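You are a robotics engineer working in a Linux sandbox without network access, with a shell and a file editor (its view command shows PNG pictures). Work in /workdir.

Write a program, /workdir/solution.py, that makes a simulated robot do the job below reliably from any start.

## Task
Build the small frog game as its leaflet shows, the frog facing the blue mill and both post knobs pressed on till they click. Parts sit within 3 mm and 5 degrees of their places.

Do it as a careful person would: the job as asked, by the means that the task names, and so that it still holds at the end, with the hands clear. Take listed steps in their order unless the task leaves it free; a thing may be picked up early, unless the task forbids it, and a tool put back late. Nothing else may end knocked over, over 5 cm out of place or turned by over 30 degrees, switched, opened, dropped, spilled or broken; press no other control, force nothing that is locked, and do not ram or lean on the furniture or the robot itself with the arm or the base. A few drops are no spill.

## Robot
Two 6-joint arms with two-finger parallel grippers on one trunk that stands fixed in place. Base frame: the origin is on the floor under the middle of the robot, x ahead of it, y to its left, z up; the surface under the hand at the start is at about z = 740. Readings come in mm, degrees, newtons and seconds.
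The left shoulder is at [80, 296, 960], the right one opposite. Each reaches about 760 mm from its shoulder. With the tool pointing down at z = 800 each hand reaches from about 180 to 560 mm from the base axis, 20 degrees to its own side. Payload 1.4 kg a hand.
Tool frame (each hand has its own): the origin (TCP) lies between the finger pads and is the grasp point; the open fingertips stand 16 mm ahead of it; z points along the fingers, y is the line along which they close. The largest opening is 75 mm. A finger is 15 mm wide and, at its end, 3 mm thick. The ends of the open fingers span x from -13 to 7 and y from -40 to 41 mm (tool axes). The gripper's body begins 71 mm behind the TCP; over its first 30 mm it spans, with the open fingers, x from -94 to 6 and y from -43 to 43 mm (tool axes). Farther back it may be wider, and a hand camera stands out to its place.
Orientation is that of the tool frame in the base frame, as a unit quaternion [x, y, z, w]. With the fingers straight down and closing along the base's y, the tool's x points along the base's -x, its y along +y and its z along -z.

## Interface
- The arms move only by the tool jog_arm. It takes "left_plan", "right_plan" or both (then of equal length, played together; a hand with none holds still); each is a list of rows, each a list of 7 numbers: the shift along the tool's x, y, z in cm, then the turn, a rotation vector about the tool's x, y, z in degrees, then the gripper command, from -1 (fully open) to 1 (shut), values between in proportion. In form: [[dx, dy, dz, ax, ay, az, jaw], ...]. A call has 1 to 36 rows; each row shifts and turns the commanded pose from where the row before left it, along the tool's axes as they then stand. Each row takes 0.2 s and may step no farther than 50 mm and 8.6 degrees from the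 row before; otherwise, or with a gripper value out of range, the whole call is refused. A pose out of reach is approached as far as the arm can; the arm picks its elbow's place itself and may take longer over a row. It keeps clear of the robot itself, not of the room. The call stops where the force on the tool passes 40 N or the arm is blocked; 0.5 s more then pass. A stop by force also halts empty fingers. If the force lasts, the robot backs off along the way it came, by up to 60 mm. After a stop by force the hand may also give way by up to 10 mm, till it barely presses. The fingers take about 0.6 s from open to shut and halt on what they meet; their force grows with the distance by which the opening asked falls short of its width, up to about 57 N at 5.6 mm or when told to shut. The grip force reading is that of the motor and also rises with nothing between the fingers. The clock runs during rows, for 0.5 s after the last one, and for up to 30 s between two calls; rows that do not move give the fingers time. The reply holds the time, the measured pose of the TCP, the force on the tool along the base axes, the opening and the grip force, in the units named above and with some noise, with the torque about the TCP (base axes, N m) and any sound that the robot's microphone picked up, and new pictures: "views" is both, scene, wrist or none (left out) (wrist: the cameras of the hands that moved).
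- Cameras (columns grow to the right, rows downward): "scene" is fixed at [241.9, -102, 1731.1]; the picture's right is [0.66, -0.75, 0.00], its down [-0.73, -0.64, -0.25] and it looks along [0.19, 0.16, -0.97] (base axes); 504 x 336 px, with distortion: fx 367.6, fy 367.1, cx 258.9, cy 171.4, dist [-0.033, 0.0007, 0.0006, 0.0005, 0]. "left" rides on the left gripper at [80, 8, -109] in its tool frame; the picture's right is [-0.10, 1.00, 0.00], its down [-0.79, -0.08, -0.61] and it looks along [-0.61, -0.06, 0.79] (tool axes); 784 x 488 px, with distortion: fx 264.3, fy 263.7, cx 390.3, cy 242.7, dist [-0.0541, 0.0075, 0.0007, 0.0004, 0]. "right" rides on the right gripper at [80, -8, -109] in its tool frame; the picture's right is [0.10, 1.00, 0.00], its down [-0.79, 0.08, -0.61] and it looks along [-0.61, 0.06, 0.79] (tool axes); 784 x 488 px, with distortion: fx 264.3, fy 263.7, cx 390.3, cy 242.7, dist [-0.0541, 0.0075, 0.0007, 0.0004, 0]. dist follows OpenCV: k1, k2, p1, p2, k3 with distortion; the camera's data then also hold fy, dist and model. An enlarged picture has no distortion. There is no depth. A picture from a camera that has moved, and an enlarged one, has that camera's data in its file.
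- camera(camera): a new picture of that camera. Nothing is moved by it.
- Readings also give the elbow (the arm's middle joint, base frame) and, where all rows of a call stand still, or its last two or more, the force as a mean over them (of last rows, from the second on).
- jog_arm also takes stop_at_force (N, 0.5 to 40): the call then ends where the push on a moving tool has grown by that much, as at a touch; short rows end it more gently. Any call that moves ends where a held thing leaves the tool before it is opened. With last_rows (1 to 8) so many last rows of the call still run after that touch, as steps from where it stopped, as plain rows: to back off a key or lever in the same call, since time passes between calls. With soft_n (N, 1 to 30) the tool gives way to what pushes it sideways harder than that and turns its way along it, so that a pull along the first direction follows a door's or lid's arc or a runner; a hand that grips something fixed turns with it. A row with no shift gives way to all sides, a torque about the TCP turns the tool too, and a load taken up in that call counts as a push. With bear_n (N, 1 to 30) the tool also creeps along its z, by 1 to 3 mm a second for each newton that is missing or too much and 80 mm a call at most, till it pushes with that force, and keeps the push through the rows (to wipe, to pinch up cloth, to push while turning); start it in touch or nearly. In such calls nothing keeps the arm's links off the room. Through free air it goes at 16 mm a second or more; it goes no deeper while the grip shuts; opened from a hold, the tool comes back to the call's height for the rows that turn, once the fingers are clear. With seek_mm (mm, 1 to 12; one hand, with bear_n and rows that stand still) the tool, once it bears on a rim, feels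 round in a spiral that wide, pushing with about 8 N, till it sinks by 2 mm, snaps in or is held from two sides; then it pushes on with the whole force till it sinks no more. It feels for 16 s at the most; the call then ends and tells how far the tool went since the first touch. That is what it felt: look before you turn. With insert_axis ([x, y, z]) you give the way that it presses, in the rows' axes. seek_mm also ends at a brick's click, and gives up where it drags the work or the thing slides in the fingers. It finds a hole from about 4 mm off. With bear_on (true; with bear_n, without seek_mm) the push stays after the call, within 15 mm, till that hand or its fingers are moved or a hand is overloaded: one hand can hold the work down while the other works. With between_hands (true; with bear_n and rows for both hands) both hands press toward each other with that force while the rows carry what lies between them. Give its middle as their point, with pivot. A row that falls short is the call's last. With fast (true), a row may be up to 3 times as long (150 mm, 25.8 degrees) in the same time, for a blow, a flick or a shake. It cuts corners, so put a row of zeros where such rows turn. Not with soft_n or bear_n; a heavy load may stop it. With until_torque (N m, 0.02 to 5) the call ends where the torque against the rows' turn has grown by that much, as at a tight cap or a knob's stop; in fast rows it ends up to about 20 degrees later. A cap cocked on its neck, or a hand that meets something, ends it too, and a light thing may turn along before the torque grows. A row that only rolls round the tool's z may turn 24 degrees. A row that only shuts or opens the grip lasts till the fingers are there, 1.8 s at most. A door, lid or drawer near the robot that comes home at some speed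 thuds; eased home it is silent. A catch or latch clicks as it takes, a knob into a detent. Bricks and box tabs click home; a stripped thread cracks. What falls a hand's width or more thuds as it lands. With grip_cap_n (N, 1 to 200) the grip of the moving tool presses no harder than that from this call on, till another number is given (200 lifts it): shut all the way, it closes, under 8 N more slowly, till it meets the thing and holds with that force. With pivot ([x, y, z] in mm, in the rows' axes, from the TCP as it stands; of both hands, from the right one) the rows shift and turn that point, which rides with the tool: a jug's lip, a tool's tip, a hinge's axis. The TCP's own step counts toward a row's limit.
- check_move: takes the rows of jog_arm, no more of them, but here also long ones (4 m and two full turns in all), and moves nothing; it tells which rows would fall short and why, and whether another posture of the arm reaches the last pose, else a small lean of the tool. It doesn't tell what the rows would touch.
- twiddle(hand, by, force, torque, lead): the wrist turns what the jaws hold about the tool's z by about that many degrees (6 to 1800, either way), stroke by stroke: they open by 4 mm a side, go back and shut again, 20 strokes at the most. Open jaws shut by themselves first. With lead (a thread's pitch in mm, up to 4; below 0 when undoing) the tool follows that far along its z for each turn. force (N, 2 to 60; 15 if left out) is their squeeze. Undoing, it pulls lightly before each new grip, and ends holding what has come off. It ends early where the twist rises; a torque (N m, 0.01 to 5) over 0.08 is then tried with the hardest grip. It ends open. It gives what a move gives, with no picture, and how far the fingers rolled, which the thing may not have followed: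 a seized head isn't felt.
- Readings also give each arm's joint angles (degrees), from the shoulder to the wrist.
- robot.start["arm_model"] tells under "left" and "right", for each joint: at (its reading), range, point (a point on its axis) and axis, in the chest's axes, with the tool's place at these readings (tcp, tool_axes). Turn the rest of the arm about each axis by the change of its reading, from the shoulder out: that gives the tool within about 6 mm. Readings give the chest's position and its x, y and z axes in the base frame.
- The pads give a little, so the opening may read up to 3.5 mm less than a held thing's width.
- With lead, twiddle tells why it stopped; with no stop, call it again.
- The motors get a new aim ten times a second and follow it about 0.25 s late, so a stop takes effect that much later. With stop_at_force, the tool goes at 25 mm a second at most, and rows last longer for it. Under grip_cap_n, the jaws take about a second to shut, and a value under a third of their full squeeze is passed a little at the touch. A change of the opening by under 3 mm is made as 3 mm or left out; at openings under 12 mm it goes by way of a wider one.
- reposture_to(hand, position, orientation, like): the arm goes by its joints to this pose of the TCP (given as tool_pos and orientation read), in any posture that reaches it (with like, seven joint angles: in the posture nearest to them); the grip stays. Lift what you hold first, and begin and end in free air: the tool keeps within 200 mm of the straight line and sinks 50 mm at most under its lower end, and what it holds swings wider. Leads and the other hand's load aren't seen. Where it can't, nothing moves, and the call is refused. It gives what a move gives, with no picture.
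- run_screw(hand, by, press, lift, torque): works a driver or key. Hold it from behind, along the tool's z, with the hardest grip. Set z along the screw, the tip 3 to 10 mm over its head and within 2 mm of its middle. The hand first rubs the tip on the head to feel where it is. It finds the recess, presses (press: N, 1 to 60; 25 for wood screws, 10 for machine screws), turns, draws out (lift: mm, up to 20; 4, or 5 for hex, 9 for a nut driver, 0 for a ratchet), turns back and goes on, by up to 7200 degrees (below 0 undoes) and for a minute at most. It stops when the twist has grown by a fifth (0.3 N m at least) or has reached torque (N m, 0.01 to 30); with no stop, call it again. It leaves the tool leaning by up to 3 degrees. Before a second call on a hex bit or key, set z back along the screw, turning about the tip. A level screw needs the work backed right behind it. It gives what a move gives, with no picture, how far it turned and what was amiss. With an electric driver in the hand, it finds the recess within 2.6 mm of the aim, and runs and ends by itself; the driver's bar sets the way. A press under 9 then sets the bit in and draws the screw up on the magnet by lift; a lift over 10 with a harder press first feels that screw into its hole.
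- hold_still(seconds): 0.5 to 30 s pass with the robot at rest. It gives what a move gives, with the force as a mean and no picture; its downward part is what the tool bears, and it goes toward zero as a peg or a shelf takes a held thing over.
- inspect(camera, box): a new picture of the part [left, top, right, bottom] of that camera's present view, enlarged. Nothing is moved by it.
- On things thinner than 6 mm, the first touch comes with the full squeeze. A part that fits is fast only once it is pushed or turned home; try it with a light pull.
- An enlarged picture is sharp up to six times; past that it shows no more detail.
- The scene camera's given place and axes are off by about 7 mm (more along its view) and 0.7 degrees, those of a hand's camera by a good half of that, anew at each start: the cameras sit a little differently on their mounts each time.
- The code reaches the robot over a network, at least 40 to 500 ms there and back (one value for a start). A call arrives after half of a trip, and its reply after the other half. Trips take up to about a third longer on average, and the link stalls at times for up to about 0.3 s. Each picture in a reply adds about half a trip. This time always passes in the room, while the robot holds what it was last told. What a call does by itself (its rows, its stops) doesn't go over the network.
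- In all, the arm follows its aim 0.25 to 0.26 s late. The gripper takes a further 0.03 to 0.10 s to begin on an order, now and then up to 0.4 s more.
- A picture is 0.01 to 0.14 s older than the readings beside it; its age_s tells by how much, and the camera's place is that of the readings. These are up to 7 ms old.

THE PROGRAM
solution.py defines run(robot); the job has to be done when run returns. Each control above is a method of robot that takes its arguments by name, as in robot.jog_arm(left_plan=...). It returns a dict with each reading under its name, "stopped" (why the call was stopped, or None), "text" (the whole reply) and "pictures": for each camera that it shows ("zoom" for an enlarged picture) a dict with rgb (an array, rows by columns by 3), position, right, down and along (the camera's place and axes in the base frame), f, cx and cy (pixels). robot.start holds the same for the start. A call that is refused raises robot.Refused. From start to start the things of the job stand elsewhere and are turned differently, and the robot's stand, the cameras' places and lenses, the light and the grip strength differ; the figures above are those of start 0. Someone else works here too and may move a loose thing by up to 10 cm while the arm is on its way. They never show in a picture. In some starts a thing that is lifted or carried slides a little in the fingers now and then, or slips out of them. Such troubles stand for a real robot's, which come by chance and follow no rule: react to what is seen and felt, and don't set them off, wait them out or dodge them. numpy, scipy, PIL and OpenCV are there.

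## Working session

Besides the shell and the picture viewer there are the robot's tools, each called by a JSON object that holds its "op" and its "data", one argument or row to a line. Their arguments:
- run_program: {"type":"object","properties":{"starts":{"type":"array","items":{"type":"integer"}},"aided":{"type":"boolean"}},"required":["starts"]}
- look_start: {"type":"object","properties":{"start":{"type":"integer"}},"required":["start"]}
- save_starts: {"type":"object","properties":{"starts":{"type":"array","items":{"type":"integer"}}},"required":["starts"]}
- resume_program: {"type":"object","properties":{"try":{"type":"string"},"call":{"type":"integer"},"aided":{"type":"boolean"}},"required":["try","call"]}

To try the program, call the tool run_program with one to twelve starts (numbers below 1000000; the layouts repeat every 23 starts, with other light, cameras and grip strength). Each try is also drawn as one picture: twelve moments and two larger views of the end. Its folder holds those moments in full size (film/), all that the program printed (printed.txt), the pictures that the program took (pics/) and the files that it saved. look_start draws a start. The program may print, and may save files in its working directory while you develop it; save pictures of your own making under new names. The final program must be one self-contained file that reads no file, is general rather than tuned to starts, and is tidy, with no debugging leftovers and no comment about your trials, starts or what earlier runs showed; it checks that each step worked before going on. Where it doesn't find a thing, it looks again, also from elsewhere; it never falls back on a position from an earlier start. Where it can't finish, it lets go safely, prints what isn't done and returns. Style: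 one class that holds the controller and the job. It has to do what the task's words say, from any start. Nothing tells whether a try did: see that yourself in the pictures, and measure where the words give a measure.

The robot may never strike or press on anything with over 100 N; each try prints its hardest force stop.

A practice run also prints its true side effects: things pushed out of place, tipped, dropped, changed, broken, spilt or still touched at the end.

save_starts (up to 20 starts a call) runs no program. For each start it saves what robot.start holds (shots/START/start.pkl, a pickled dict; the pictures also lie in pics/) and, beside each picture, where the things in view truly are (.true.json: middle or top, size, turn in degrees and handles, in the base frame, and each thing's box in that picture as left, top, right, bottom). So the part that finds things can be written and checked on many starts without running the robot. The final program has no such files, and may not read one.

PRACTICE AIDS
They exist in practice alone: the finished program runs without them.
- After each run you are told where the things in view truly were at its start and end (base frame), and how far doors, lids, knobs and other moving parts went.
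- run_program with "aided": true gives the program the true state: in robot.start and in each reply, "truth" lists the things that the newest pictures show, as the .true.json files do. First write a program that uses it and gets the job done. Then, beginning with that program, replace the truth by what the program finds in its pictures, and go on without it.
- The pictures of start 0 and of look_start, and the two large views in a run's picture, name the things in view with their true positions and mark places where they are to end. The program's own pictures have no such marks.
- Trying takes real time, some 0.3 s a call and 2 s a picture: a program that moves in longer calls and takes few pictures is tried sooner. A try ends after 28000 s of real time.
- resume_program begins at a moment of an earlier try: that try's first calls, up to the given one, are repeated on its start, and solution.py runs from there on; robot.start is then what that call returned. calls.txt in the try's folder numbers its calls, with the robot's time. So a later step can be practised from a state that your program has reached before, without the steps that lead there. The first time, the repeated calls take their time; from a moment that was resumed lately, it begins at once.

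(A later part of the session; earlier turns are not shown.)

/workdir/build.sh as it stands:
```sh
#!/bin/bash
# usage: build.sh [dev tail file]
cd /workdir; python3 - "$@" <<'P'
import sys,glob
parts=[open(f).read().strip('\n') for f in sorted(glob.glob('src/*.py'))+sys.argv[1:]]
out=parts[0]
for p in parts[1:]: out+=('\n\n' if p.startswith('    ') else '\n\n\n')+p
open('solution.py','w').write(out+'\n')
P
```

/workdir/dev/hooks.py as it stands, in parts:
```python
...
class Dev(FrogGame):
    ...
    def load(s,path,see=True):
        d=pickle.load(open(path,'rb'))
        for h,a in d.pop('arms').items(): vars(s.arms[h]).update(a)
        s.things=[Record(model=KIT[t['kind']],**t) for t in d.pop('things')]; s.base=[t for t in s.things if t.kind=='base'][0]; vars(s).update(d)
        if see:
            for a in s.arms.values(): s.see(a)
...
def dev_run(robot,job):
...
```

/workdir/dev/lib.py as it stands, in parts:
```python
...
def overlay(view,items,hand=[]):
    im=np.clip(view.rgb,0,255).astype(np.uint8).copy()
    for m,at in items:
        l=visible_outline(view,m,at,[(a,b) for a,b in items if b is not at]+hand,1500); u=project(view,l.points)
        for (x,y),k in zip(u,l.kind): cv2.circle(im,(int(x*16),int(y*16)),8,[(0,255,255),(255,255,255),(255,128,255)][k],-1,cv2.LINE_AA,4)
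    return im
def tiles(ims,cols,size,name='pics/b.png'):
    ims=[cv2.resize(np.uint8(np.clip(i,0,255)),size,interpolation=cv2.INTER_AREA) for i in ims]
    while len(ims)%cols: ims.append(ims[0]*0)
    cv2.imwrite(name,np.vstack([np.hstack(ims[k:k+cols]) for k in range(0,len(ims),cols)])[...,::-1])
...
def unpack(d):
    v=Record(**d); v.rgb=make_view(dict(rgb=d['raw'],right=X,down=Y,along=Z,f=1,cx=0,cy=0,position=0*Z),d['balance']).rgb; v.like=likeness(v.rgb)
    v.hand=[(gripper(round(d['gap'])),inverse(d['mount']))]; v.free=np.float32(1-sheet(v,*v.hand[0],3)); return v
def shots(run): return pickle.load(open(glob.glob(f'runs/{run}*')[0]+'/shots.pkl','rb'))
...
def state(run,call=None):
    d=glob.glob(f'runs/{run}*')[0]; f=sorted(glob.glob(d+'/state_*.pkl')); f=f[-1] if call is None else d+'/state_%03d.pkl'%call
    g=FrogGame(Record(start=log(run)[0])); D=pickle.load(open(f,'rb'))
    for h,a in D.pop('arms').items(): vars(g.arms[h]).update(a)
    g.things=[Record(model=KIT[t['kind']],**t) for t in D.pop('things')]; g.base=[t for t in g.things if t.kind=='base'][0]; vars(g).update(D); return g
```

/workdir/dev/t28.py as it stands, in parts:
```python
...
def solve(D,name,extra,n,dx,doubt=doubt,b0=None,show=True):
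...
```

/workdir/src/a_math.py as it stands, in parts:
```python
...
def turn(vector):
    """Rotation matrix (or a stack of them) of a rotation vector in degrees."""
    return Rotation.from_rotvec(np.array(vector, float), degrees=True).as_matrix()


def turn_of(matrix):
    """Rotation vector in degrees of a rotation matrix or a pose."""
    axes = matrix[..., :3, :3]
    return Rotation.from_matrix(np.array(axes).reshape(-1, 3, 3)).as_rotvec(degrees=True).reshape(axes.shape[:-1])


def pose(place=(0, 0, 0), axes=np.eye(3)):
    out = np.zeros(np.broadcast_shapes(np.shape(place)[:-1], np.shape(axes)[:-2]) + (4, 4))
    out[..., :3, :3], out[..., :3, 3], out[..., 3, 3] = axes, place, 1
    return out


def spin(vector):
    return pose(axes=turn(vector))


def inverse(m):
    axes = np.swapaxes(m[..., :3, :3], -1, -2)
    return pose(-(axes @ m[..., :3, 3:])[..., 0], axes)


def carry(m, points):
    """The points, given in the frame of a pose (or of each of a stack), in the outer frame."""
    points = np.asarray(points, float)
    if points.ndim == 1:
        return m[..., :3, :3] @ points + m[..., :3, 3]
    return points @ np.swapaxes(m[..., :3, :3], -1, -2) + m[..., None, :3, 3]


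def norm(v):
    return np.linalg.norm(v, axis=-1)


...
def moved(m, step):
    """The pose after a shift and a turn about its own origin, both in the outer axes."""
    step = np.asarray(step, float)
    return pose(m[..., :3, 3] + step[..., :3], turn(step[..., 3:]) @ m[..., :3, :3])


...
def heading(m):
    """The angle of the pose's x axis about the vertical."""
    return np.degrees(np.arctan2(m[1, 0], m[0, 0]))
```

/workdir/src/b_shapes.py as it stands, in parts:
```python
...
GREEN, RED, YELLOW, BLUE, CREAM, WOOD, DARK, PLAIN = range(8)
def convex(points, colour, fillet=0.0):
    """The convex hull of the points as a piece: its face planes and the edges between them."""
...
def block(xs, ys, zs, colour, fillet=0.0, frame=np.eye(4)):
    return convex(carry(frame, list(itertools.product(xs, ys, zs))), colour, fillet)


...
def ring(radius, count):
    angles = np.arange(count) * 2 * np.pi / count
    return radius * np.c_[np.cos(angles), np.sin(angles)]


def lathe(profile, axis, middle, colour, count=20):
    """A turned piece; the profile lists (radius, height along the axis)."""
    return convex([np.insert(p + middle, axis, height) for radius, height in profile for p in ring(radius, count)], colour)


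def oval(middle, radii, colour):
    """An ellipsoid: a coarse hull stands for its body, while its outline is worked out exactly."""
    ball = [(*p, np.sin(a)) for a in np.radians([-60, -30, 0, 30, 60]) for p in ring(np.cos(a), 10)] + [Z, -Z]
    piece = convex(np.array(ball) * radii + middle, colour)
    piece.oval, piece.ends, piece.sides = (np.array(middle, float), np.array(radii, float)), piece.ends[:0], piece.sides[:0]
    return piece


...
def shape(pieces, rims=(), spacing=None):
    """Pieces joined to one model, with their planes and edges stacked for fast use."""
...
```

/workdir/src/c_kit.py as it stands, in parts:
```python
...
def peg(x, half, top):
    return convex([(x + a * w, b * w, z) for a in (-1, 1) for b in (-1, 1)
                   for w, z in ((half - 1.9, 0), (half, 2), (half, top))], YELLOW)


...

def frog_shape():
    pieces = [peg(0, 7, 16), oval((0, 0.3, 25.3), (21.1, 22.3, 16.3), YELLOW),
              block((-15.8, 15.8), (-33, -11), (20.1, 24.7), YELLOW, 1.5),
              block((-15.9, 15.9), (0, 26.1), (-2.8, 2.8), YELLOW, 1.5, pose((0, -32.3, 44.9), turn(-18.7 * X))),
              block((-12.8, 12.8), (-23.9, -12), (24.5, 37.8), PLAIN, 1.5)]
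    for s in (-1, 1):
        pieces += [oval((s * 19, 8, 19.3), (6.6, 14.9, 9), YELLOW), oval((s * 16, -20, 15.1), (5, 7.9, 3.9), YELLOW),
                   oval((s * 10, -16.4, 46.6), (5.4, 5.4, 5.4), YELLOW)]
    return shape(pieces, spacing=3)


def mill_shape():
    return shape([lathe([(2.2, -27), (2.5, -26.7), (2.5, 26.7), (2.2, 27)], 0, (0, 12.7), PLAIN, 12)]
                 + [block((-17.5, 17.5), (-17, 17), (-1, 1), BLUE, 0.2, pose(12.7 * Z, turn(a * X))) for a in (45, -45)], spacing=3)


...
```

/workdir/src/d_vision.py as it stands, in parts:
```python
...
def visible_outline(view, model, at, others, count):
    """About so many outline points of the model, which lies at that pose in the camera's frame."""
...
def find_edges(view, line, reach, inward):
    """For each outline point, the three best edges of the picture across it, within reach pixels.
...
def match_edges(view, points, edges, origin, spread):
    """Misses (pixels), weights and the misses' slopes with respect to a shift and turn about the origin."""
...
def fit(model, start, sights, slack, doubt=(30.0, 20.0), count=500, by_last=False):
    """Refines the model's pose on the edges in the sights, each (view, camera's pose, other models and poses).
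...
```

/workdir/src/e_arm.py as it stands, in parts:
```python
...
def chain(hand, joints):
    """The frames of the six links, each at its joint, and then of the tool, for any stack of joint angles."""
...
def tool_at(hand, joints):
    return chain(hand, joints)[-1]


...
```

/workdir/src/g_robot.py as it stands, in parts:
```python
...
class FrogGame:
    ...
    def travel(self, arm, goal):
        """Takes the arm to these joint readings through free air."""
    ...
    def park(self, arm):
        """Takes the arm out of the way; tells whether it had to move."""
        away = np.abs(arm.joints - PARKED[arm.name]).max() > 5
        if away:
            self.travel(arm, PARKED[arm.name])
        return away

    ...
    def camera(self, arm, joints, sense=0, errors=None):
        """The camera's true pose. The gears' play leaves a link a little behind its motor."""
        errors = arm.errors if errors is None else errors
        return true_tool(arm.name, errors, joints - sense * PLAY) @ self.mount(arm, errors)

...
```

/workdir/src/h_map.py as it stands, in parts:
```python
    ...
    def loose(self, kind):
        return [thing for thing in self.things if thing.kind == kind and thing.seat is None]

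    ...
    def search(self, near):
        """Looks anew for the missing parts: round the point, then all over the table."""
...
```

View /workdir/pics/b.png

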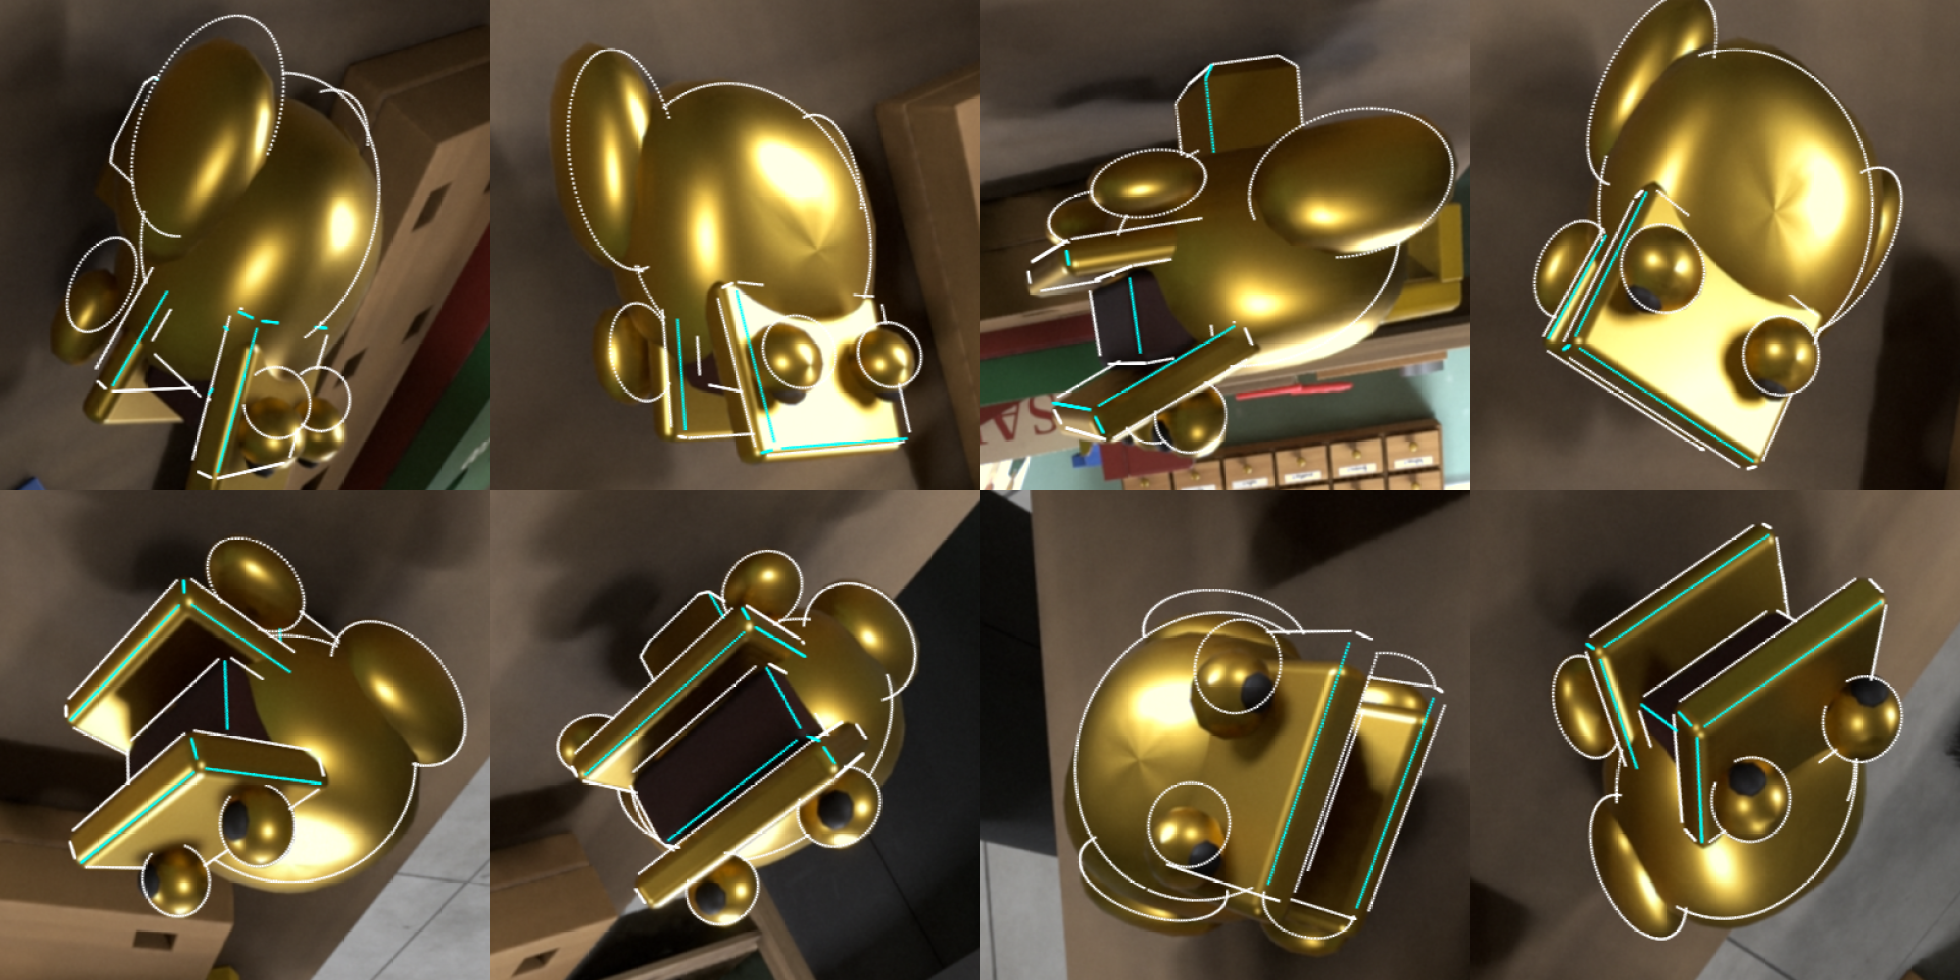

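```bash
cd /workdir && export OMP_NUM_THREADS=1 && cat > dev/t34.py <<'E'
exec(open('/workdir/dev/lib.py').read())
P0=dict(by=0.3,bz=25.3,bx_r=21.1,by_r=22.3,bz_r=16.3,lw=15.8,ly=-33,lz0=20.1,lz1=24.7,uw=15.9,ul=26.1,ut=2.8,uy=-32.3,uz=44.9,ua=-18.7,tw=12.8,ty=-23.9,tz0=22,tz1=39,
 hx=19,hy=8,hz=19.3,hrx=6.6,hry=14.9,hrz=9,fx=16,fy=-20,fz=15.1,frx=5,fry=7.9,frz=3.9,ex=10,ey=-16.4,ez=46.6,er=5.4,fil=1.5)
def frog(p):
    p=Record(**p)
    pieces = [peg(0, 7, 16), oval((0, p.by, p.bz), (p.bx_r,p.by_r,p.bz_r), YELLOW), block((-p.lw,p.lw), (p.ly, -9), (p.lz0,p.lz1), YELLOW, p.fil),
      block((-p.uw,p.uw), (0, p.ul), (-p.ut,p.ut), YELLOW, p.fil, pose((0,p.uy,p.uz), turn(p.ua * X))), block((-p.tw,p.tw), (p.ty, -12), (p.tz0,p.tz1), PLAIN, 1.5)]
    for s in (-1, 1):
        pieces += [oval((s*p.hx,p.hy,p.hz), (p.hrx,p.hry,p.hrz), YELLOW), oval((s*p.fx,p.fy,p.fz), (p.frx,p.fry,p.frz), YELLOW), oval((s*p.ex,p.ey,p.ez), (p.er,)*3, YELLOW)]
    return shape(pieces)
V=[]
g=state('018',61); f=g.loose('frog')[0]
for d in [d for d in shots('020') if d['dist'] is None]: v=unpack(d); V.append([v,inverse(v.camera)@f.pose])
S={d['call']:d for d in shots('018')}
for c in (67,72,76,83,88,96,99):
    d=S[c]; V.append([unpack(d),inverse(d['camera'])@[p for k,p in d['things'] if k=='frog'][0]])
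g=state('017'); f=g.loose('frog')[0]
for d in shots('017'):
    if d['call'] in(56,61): V.append([unpack(d),inverse(d['camera'])@f.pose])
p=dict(P0); m=frog(p); keys=list(p)
for x in V: x[1]=fit(m,x[1],[(x[0],np.eye(4),x[0].hand)],9,(8,6),900).pose
def surf(m,pts):  # signed distance to the union, per piece
    out=[]
    for pc in m.pieces:
        if pc.oval: c,r=pc.oval; q=(pts-c)/r; k=norm(q); out.append((k-1)*k/norm(q/r))
        else:
            f=pc.fillet; d=pts@pc.planes[:,:3].T+pc.planes[:,3]+f; out.append(norm(np.maximum(d,0))+np.minimum(d.max(1),0)-f if len(pc.planes)==6 else d.max(1)-f)
    return np.array(out)
for it,reach in enumerate((2.2,1.6,1.2,1.0,0.8,0.8)):
    rows=[];rhs=[]; nP=len(keys); shares=[]
    ms=[frog({**p,k:p[k]+0.05}) for k in keys]
    for i,(v,at) in enumerate(V):
        l=visible_outline(v,m,at,v.hand,900); keep=l.kind==1; l=Record(**{k:x[keep] for k,x in vars(l).items()})
        px=reach*v.focal[0]/norm(at[:3,3]); e=find_edges(v,l,px,0.3); mi,w,sl=match_edges(v,l.points,e,at[:3,3],px*0.5)
        pts=carry(inverse(at),l.points); D=surf(m,pts); own=np.abs(D).argmin(0); n=np.arange(len(pts))
        gain=(sl[:,:3]*l.across).sum(1); Jp=np.stack([-(surf(mm,pts)[own,n]-D[own,n])/0.05*gain for mm in ms],1)
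        J=np.zeros((len(pts),nP+6*len(V))); J[:,:nP]=Jp; J[:,nP+6*i:nP+6*i+6]=sl; s=np.sqrt(w)/gain.mean()/0.6
        rows.append(J*s[:,None]); rhs.append(mi*s); shares.append(np.minimum(2.5*w,1).mean())
    A=np.vstack(rows); b=np.concatenate(rhs); pr=np.r_[np.full(nP,1/1.0),np.full(6*len(V),0.3)]
    x=np.linalg.solve(A.T@A+np.diag(pr**2),A.T@b+pr**2*np.r_[[P0[k]-p[k] for k in keys],np.zeros(6*len(V))])
    p={k:p[k]+dx for k,dx in zip(keys,x)}; m=frog(p)
    for i,y in enumerate(V): y[1]=moved(y[1],x[nP+6*i:nP+6*i+6])
    print(np.round(shares,2))
print({k:round(float(x),1) for k,x in p.items()})
print([round(float((v.camera@at)[2,3]),1) for v,at in V]); print([turn_of(v.camera@at@spin(-heading(v.camera@at)*Z))[:2].round(1) for v,at in V[:8]])
tiles([overlay(v,[(m,at)],v.hand)[44:444,192:592] for v,at in V[:12]],4,(490,490))
E
python3 dev/t34.py
```

```text
[0.46 0.58 0.57 0.69 0.68 0.68 0.75 0.74 0.78 0.75 0.82 0.85 0.75 0.7  0.72 0.74 0.74]
[0.41 0.55 0.51 0.64 0.64 0.63 0.71 0.71 0.75 0.7  0.79 0.82 0.71 0.67 0.64 0.71 0.71]
[0.36 0.51 0.47 0.59 0.61 0.6  0.68 0.68 0.72 0.66 0.74 0.79 0.68 0.61 0.6  0.67 0.67]
[0.33 0.49 0.45 0.56 0.59 0.58 0.66 0.67 0.7  0.63 0.72 0.76 0.65 0.59 0.58 0.64 0.63]
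[0.3  0.44 0.42 0.52 0.57 0.55 0.63 0.65 0.67 0.6  0.67 0.72 0.61 0.55 0.54 0.61 0.59]
[0.3  0.45 0.43 0.52 0.57 0.55 0.63 0.65 0.66 0.6  0.67 0.72 0.62 0.55 0.53 0.61 0.59]
{'by': 0.3, 'bz': 25.3, 'bx_r': 21.4, 'by_r': 22.3, 'bz_r': 16.2, 'lw': 15.8, 'ly': -32.7, 'lz0': 20.4, 'lz1': 24.6, 'uw': 15.8, 'ul': 25.4, 'ut': 2.6, 'uy': -31.9, 'uz': 45.0, 'ua': -18.9, 'tw': 12.9, 'ty': -23.6, 'tz0': 22.0, 'tz1': 38.4, 'hx': 19.1, 'hy': 8.0, 'hz': 19.1, 'hrx': 6.5, 'hry': 14.9, 'hrz': 9.2, 'fx': 16.1, 'fy': -20.0, 'fz': 15.2, 'frx': 4.9, 'fry': 7.9, 'frz': 4.0, 'ex': 10.0, 'ey': -16.0, 'ez': 46.7, 'er': 5.3, 'fil': 1.4}
[737.1, 740.7, 741.4, 740.4, 742.9, 740.6, 738.6, 740.5, 740.6, 767.0, 763.4, 741.1, 742.4, 857.1, 790.3, 770.2, 769.4]
[array([-1.8, -0.2]), array([-0.2,  0.1]), array([-1. ,  0.3]), array([ 0.1, -0. ]), array([-0.2,  0.5]), array([-0. ,  0.4]), array([-0.5,  0. ]), array([-0.2,  0.4])]
```

View /workdir/pics/b.png

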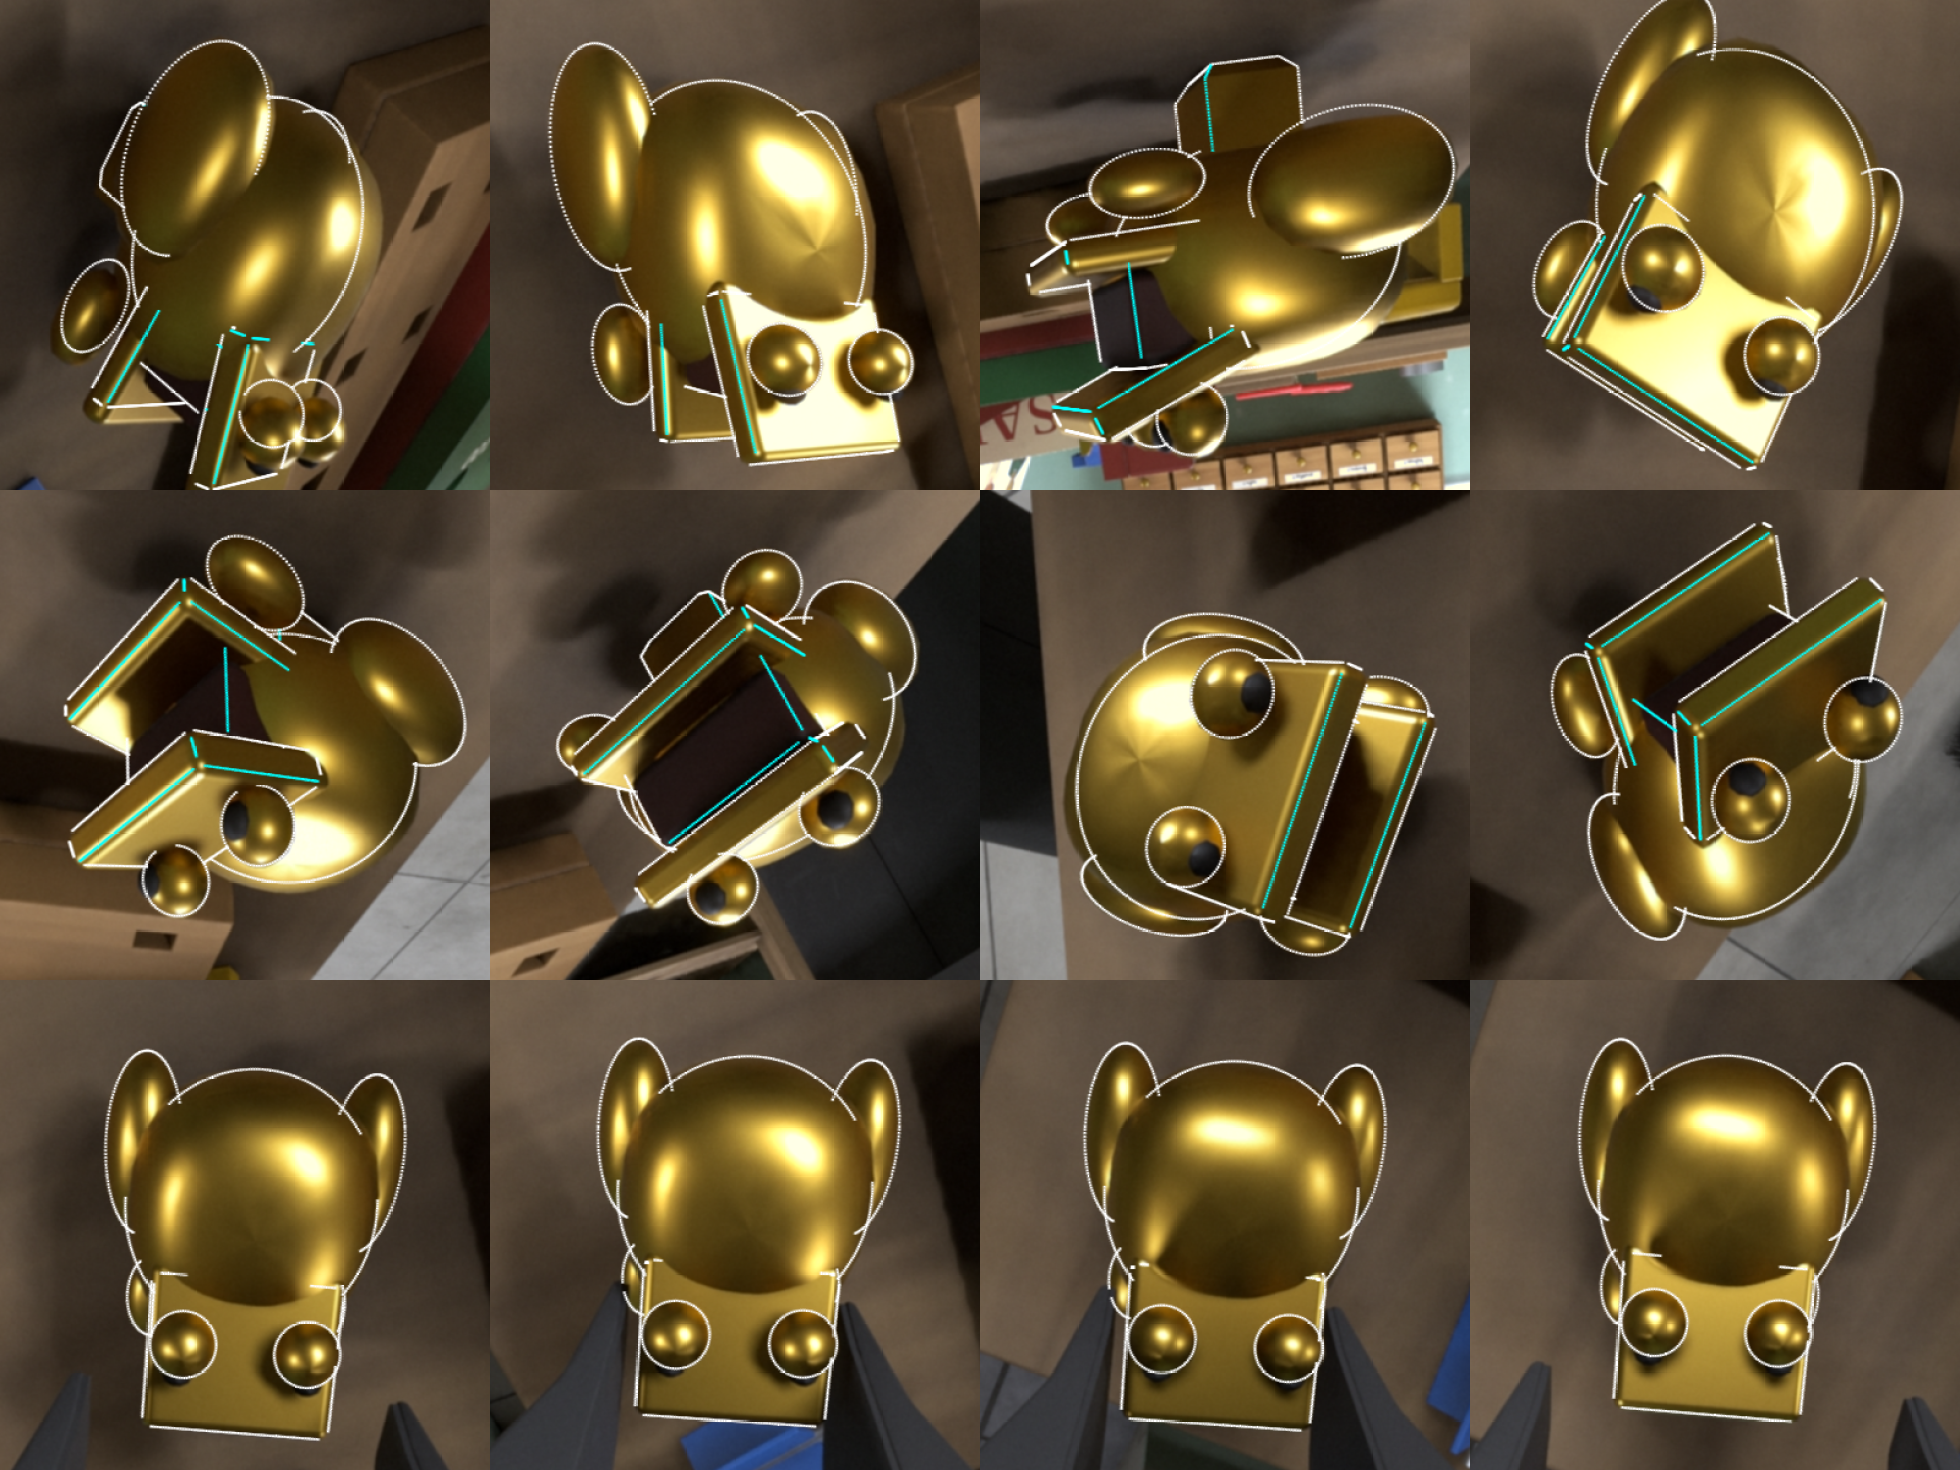

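```bash
cd /workdir && export OMP_NUM_THREADS=1 && python3 - <<'E'
s=open('dev/t34.py').read()
s=s.replace("by=0.3,bz=25.3,bx_r=21.1,by_r=22.3,bz_r=16.3,","by=0.3,sy=1.04,r0=13,r1=19.5,r2=21.5,r3=20.6,r4=17.5,r5=11.5,z6=43,z0=11.5,")
s=s.replace("oval((0, p.by, p.bz), (p.bx_r,p.by_r,p.bz_r), YELLOW)","convex([(*(q*(1,p.sy)+(0,p.by)),z) for r,z in ((p.r0,p.z0),(p.r1,17),(p.r2,24),(p.r3,31),(p.r4,36.5),(p.r5,40.5),(3,p.z6)) for q in ring(r,24)],YELLOW)")
s=s.replace("for it,reach in enumerate((2.2,1.6,1.2,1.0,0.8,0.8))","for it,reach in enumerate((3,2.2,1.6,1.2,1.0,0.8,0.8))").replace("tz0=22,tz1=39","tz0=24.8,tz1=38.4").replace("np.full(nP,1/1.0)","np.where(np.array(keys)=='sy',20,0.6)")
s=s.replace("{**p,k:p[k]+0.05}","{**p,k:p[k]+0.01}").replace("/0.05*gain","/0.01*gain").replace("round(float(x),1) for k,x","round(float(x),2) for k,x")
open('dev/t34.py','w').write(s)
E
python3 dev/t34.py
```

```text
[0.51 0.68 0.62 0.78 0.73 0.72 0.79 0.8  0.85 0.81 0.86 0.89 0.79 0.74 0.74 0.82 0.82]
[0.48 0.65 0.6  0.75 0.7  0.7  0.78 0.79 0.81 0.76 0.83 0.87 0.77 0.73 0.7  0.79 0.81]
[0.43 0.6  0.54 0.69 0.67 0.64 0.74 0.73 0.77 0.7  0.76 0.83 0.73 0.67 0.65 0.76 0.78]
[0.39 0.55 0.51 0.63 0.64 0.6  0.69 0.7  0.73 0.65 0.72 0.79 0.7  0.62 0.61 0.72 0.74]
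[0.36 0.52 0.48 0.6  0.61 0.58 0.66 0.68 0.69 0.62 0.69 0.76 0.67 0.59 0.57 0.69 0.71]
[0.33 0.48 0.45 0.56 0.59 0.56 0.62 0.65 0.66 0.58 0.64 0.72 0.64 0.55 0.54 0.64 0.67]
[0.33 0.49 0.46 0.56 0.59 0.56 0.61 0.65 0.68 0.59 0.65 0.72 0.64 0.55 0.54 0.65 0.67]
{'by': 0.25, 'sy': 1.05, 'r0': 13.91, 'r1': 19.94, 'r2': 21.24, 'r3': 20.59, 'r4': 17.56, 'r5': 10.94, 'z6': 42.33, 'z0': 11.58, 'lw': 15.72, 'ly': -32.63, 'lz0': 20.33, 'lz1': 24.5, 'uw': 15.79, 'ul': 25.76, 'ut': 2.59, 'uy': -31.86, 'uz': 44.78, 'ua': -18.96, 'tw': 12.84, 'ty': -23.57, 'tz0': 25.39, 'tz1': 38.09, 'hx': 19.0, 'hy': 7.94, 'hz': 19.07, 'hrx': 6.43, 'hry': 14.84, 'hrz': 9.17, 'fx': 16.0, 'fy': -19.97, 'fz': 15.16, 'frx': 4.88, 'fry': 7.86, 'frz': 3.95, 'ex': 9.98, 'ey': -15.96, 'ez': 46.55, 'er': 5.26, 'fil': 1.34}
[738.3, 740.7, 741.6, 741.0, 743.1, 740.8, 739.3, 740.9, 741.1, 767.5, 763.9, 741.6, 743.0, 857.4, 790.6, 771.0, 770.1]
[array([-2. , -1.2]), array([-0.5,  0.2]), array([-0.8,  0.1]), array([ 0.1, -0.1]), array([-0.3,  0.4]), array([-0.1,  0.3]), array([-0.6,  0. ]), array([-0.3,  0.3])]
```

View /workdir/pics/b.png

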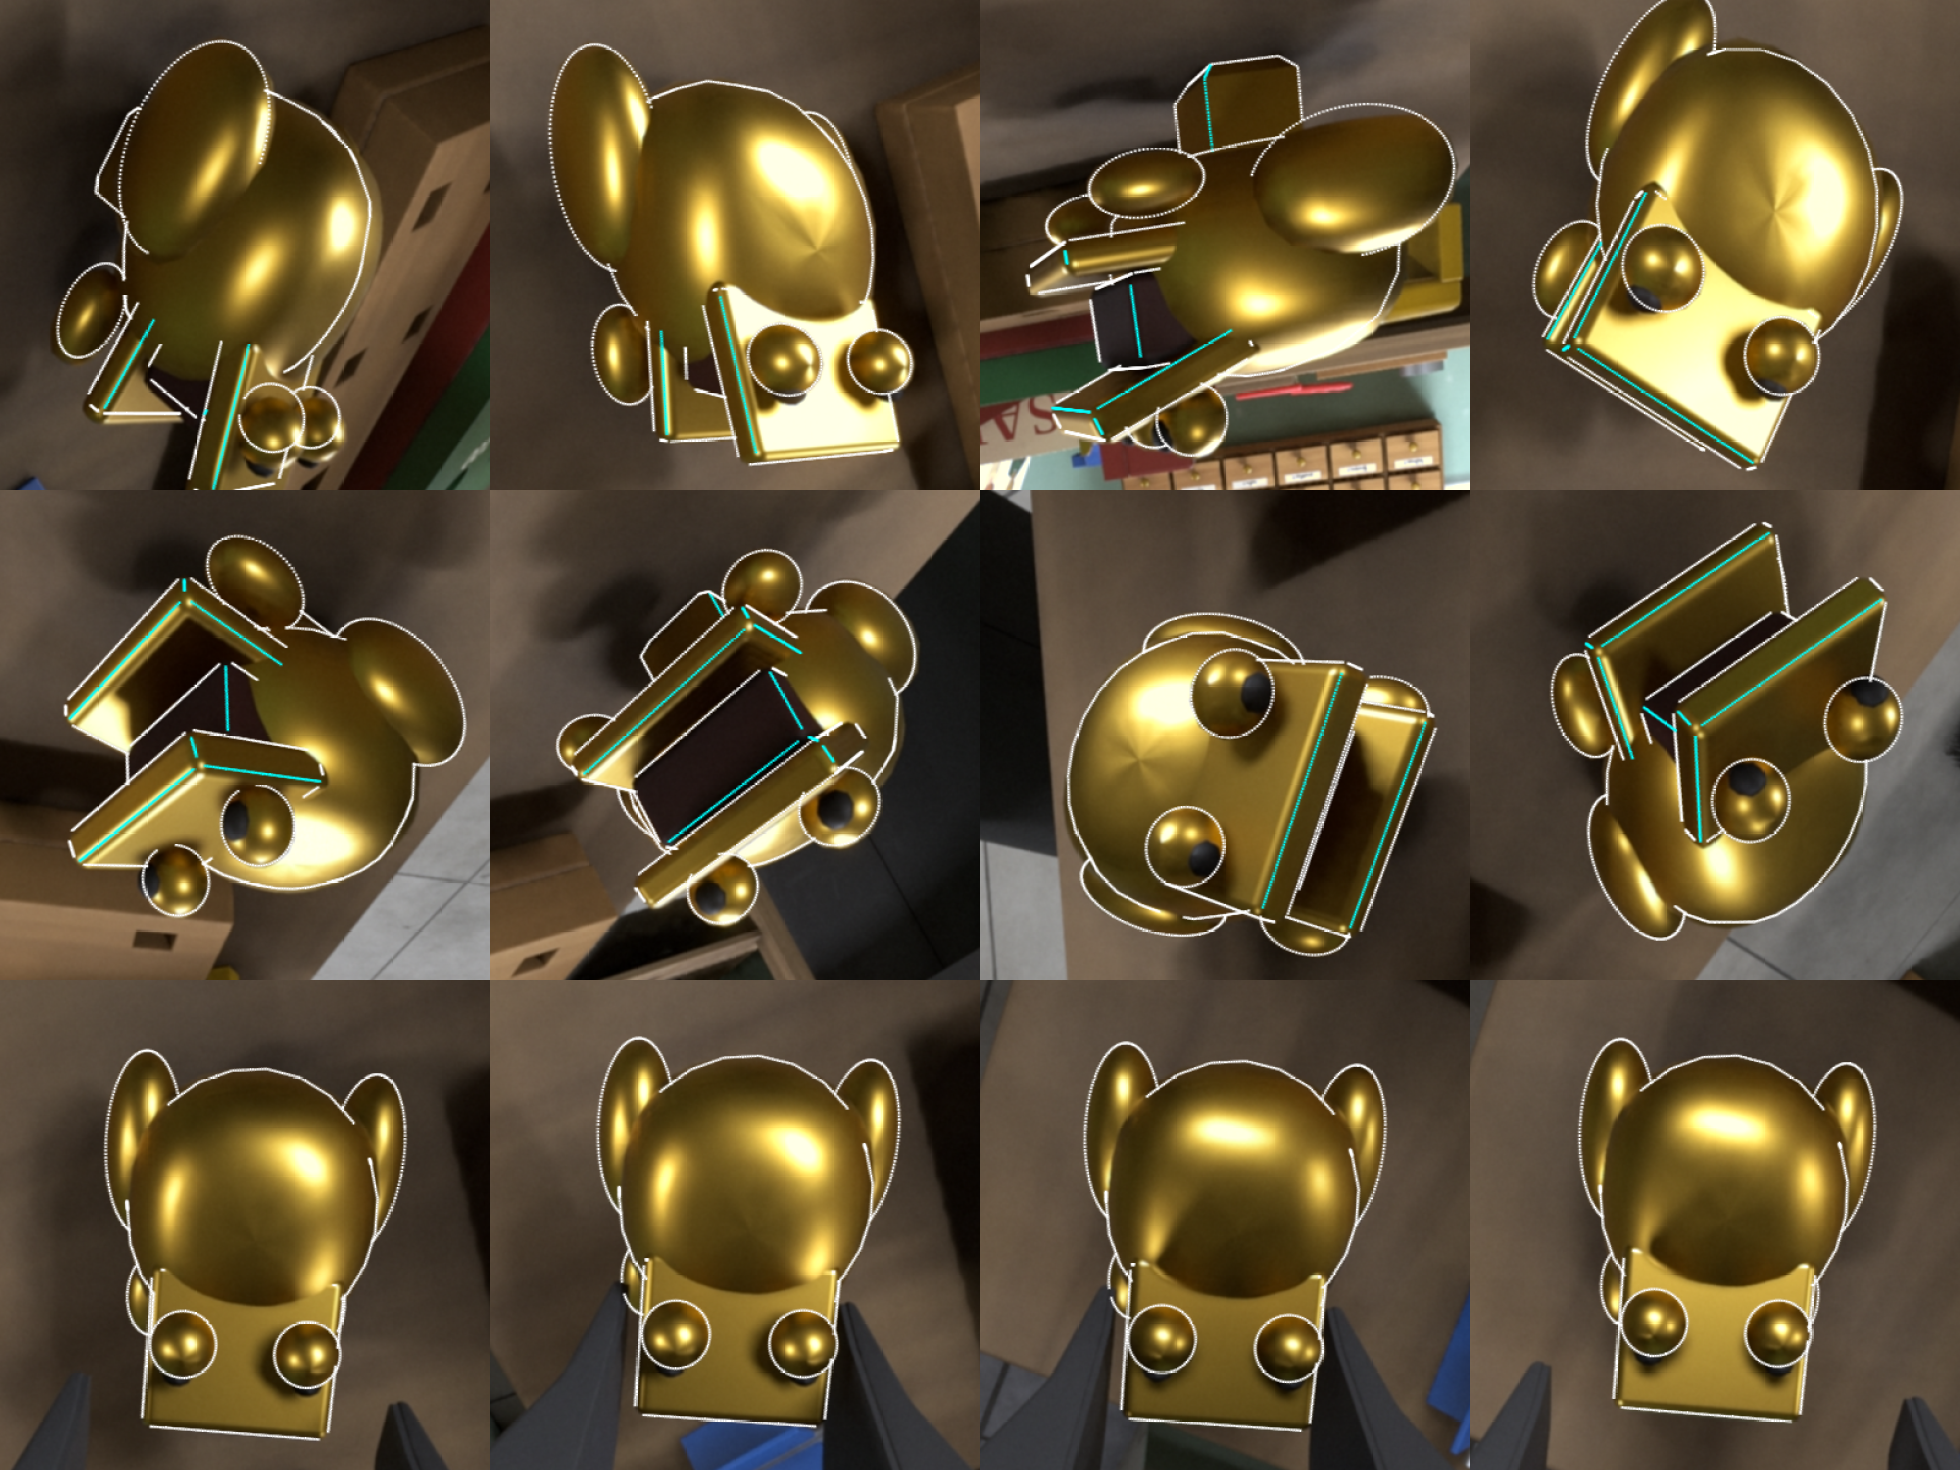

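```bash
cd /workdir && python3 - <<'E'
p='src/c_kit.py'; s=open(p).read()
a=s.index("def frog_shape"); b=s.index("def mill_shape")
s=s[:a]+'''def frog_shape():
    body = lathe([(14, 11.5), (20, 17), (21.3, 24), (20.7, 31), (17.7, 36.5), (11, 40.6), (3, 42.5)], 2, (0, 0.2), YELLOW, 24)
    pieces = [peg(0, 7, 16), convex(body.points * (1, 1.05, 1), YELLOW),
              block((-15.9, 15.9), (-32.9, -9), (20.3, 24.6), YELLOW, 1.4),
              block((-15.9, 15.9), (0, 25.9), (-2.6, 2.6), YELLOW, 1.4, pose((0, -32, 44.9), turn(-19 * X))),
              block((-12.9, 12.9), (-23.7, -12), (25.2, 38.2), PLAIN, 1.5)]
    for s in (-1, 1):
        pieces += [oval((s * 19, 8, 19.1), (6.5, 14.9, 9.2), YELLOW), oval((s * 16, -20, 15.1), (4.9, 7.9, 4), YELLOW),
                   oval((s * 10, -16, 46.7), (5.3, 5.3, 5.3), YELLOW)]
    return shape(pieces, spacing=3)


'''+s[b:]
open(p,'w').write(s)
E
cat > dev/e8.py <<'E'
def job(g):
    out=[]; arm=g.arms['right']; g.park(arm.other); g.travel(arm,np.array([20.,20,90,60,0,0]))
    def row(a,b):
        st=inverse(a)@b; return [*(st[:3,3]/10).tolist(),*turn_of(st).tolist(),-1.0]
    J=g.random.uniform((-60,-40,60,-20,-80,-115),(100,60,138,98,80,115),(200000,6)); T=tool_at('right',J)
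    ok=(T[:,2,2]<-0.55)&(T[:,0,3]>170)&(T[:,0,3]<330)&(T[:,2,3]>750)&(T[:,2,3]<1000)&(np.abs(T[:,1,3]+100)<350); J=J[ok][:260]
    for j in J:
        a=np.array([j[0]*0.7,35,70,60,j[4],j[5]]); P=tool_at('right',np.linspace(a,j,30)); P=[arm.aim,*P]
        try: r=g.robot.check_move(right_plan=[row(p,q) for p,q in zip(P,P[1:])]); out.append((a,j,r['text']))
        except Exception as e: out.append((a,j,'REF '+str(e)))
    pickle.dump(out,open('probe.pkl','wb'))
    for o in out[:5]: print(o[2][:400])
def run(robot): dev_run(robot,job)
E
./build.sh dev/hooks.py dev/e8.py
```

```text
(no output)
```

{"op": "run_program", "data": {
  "starts": [6]
}}

```text
start 6: the program ran to its end; ended at 25 s after 264 calls; force stops 0; side effects: none; picture: runs/021_start6/film.png
truly, at the start (base frame, mm): small frog game base middle [446.0, 58.0, 818.0], turned -94.0 degrees; brass frog middle [310.0, -201.0, 764.0], turned 63.0 degrees; blue mill middle [389.0, -223.0, 753.0], turned 103.0 degrees; yellow bridge middle [275.0, -47.0, 760.0], turned -55.0 degrees; sloping side board middle [526.0, 272.0, 785.0], turned -25.0 degrees; yellow bridge middle [456.0, -166.0, 760.0], turned 30.0 degrees; sloping side board middle [541.0, 307.0, 785.0], turned -25.0 degrees; lettered back board middle [557.0, 341.0, 794.0], turned -25.0 degrees; top rail middle [312.0, 70.0, 746.0], turned -90.0 degrees; yellow sun middle [603.0, 81.0, 766.0], turned -132.0 degrees; post knob middle [289.0, 306.0, 753.0], turned 91.0 degrees; post knob middle [342.0, 290.0, 753.0], turned 65.0 degrees; peg holder middle [415.0, -110.0, 752.0], turned -90.0 degrees; board holder middle [541.0, 307.0, 754.0], turned -25.0 degrees
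truly, at the end (base frame, mm): small frog game base middle [446.0, 58.0, 818.0], turned -94.0 degrees; brass frog middle [310.0, -201.0, 764.0], turned 63.0 degrees; blue mill middle [389.0, -223.0, 753.0], turned 103.0 degrees; yellow bridge middle [275.0, -47.0, 760.0], turned -55.0 degrees; sloping side board middle [526.0, 272.0, 785.0], turned -25.0 degrees; yellow bridge middle [456.0, -166.0, 760.0], turned 30.0 degrees; sloping side board middle [541.0, 307.0, 785.0], turned -25.0 degrees; lettered back board middle [557.0, 341.0, 794.0], turned -25.0 degrees; top rail middle [312.0, 70.0, 746.0], turned -90.0 degrees; yellow sun middle [603.0, 81.0, 766.0], turned -132.0 degrees; post knob middle [289.0, 306.0, 753.0], turned 91.0 degrees; post knob middle [342.0, 290.0, 753.0], turned 65.0 degrees; peg holder middle [415.0, -110.0, 752.0], turned -90.0 degrees; board holder middle [541.0, 307.0, 754.0], turned -25.0 degrees; brass follower middle [340.0, 650.0, 745.0], turned -90.0 degrees; piston wing nut middle [430.0, 620.0, 751.0], turned -90.0 degrees
right hand would fall short: row 24, 25, 26, 27, 28, 29, 30 (row 24: the arm would meet the robot's body; short by 9.0 mm and 2.0 degrees; no clear posture reaches the last pose from here; it does with the tool turned by [15.0, 0.0, 3.0] degrees about the base axes)
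every row is in reach
every row is in reach
every row is in reach
every row is in reach
end call 264 t=6 cpu=3
```

```bash
cd /workdir && export OMP_NUM_THREADS=1 && cat > dev/t35.py <<'E'
exec(open('/workdir/dev/lib.py').read())
import re,collections
O=pickle.load(open('runs/021_start6/probe.pkl','rb')); print(collections.Counter(re.sub(r'[-\d.]+','',t.split('(')[1].split(';')[0]) if '(' in t else t[:60] for a,j,t in O))
B=[];F=[]
for a,j,t in O:
    P=np.linspace(a,j,30); m=re.search(r'\(row (\d+): the arm would meet the robot',t)
    if m: k=int(m.group(1))-1; B.append(P[k]); F+=list(P[:max(k-1,0)])
    elif 'every' in t: F+=list(P)
B=np.array(B);F=np.array(F)
for j in B[np.argsort(B[:,0])][::2]:
    fr=chain('right',j); print(j.round(),'j4',fr[3][:3,3].round(),'j5',fr[4][:3,3].round(),'tcp',fr[6][:3,3].round(),'cam',carry(fr[6],(85,-8,-112)).round(),'back',carry(fr[6],(-85,0,-85)).round())
pickle.dump((B,F),open('dev/body.pkl','wb'))
E
python3 dev/t35.py
```

```text
Counter({'every row is in reach': 217, "row : the arm would meet the robot's body": 43})
[-54.  18. 136.  47. -50.  57.] j4 [ 185. -472.  984.] j5 [ 169. -451.  915.] tcp [ 262. -321.  850.] cam [ 225. -342.  984.] back [ 197. -421.  833.]
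[-52.  35. 118.  57. -19. -18.] j4 [ 237. -525.  952.] j5 [ 214. -496.  887.] tcp [ 176. -378.  768.] cam [ 108. -404.  889.] back [ 244. -471.  805.]
[-38.  32. 129.  16. -48.   4.] j4 [ 250. -448.  944.] j5 [ 253. -450.  871.] tcp [ 299. -327.  759.] cam [ 178. -339.  829.] back [ 323. -431.  816.]
[-22.  37. 114.  70. -22.  11.] j4 [ 339. -414.  949.] j5 [ 294. -396.  893.] tcp [ 199. -280.  808.] cam [ 192. -314.  944.] back [ 283. -366.  808.]
[ -4.  -0. 129.  66.  12. -17.] j4 [ 275. -314. 1067.] j5 [ 257. -312.  995.] tcp [ 174. -354.  850.] cam [ 126. -360.  983.] back [ 274. -318.  906.]
[  16.  -36.  135.   85.   42. -100.] j4 [ 169. -270. 1135.] j5 [ 165. -271. 1061.] tcp [ 205. -409.  966.] cam [ 231. -387. 1103.] back [ 159. -298.  974.]
[ 27.  33. 130.  44.  29. -33.] j4 [ 272. -191.  941.] j5 [ 243. -206.  875.] tcp [ 207. -339.  772.] cam [ 199. -334.  913.] back [ 246. -227.  786.]
[ 36.  -3. 134.  36. -40. -62.] j4 [ 220. -186. 1058.] j5 [ 233. -176.  985.] tcp [ 197. -105.  833.] cam [ 243. -236.  859.] back [208. -95. 952.]
[ 48.  22. 108.  51.  35.  62.] j4 [ 268.  -67. 1039.] j5 [266. -68. 965.] tcp [ 297. -130.  808.] cam [175. -83. 860.] back [ 335. -106.  919.]
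[ 51.  31. 120.  55.  29. -73.] j4 [236. -84. 967.] j5 [ 216. -109.  900.] tcp [ 266. -234.  793.] cam [ 308. -211.  926.] back [ 203. -134.  813.]
[ 56.  33. 111.  19. -16. 105.] j4 [235. -41. 978.] j5 [248. -23. 907.] tcp [206.  72. 769.] cam [151.  79. 899.] back [269. -18. 819.]
[ 60.  27. 112.  27.  -0. -87.] j4 [ 213.  -35. 1007.] j5 [222. -20. 935.] tcp [278.  -8. 773.] cam [341. -72. 882.] back [197.  20. 857.]
[62. 32. 95. 30.  6. 31.] j4 [ 233.   19. 1033.] j5 [247.  45. 965.] tcp [259.  76. 796.] cam [162.  -1. 863.] back [303.  87. 907.]
[ 65.   5. 123.  46.  44.  79.] j4 [ 160.  -80. 1068.] j5 [163. -73. 994.] tcp [ 243. -102.  845.] cam [108. -70. 866.] back [246. -99. 965.]
[68. 34. 88. 46. 26. 66.] j4 [ 204.   52. 1046.] j5 [210.  66. 974.] tcp [252.  69. 807.] cam [123.  62. 864.] back [285.  66. 923.]
[ 69.  40.  78.  57.  10. -40.] j4 [ 210.   85. 1043.] j5 [212.  91. 969.] tcp [256.  51. 808.] cam [269. -29. 923.] back [215. 131. 888.]
[ 70.  32.  88.  63.  37. 110.] j4 [ 191.   56. 1056.] j5 [190.  52. 982.] tcp [253.  34. 823.] cam [136. 102. 862.] back [259.   9. 940.]
[ 71.  18. 106.  35.  21. 108.] j4 [ 159.   -7. 1069.] j5 [ 168.   18. 1000.] tcp [210.  79. 845.] cam [ 95. 108. 921.] back [233.   6. 938.]
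[ 73.  18. 104.  51.   9. -73.] j4 [ 154.    3. 1076.] j5 [ 156.   11. 1003.] tcp [224.  -3. 845.] cam [276. -52. 966.] back [138.  40. 918.]
[ 76.  42.  81.  39.  29. -24.] j4 [ 160.   95. 1019.] j5 [165. 117. 948.] tcp [259.  96. 806.] cam [216.  -3. 896.] back [204. 169. 884.]
[82. 33. 88. 27. 34. 66.] j4 [ 115.   76. 1053.] j5 [120. 114. 990.] tcp [191. 174. 845.] cam [ 58. 130. 865.] back [202. 141. 960.]
[ 85.  -9. 132.  83.  34. -88.] j4 [  76. -111. 1085.] j5 [  74. -143. 1018.] tcp [ 198. -205.  916.] cam [ 212. -142. 1041.] back [  81. -182.  936.]
```

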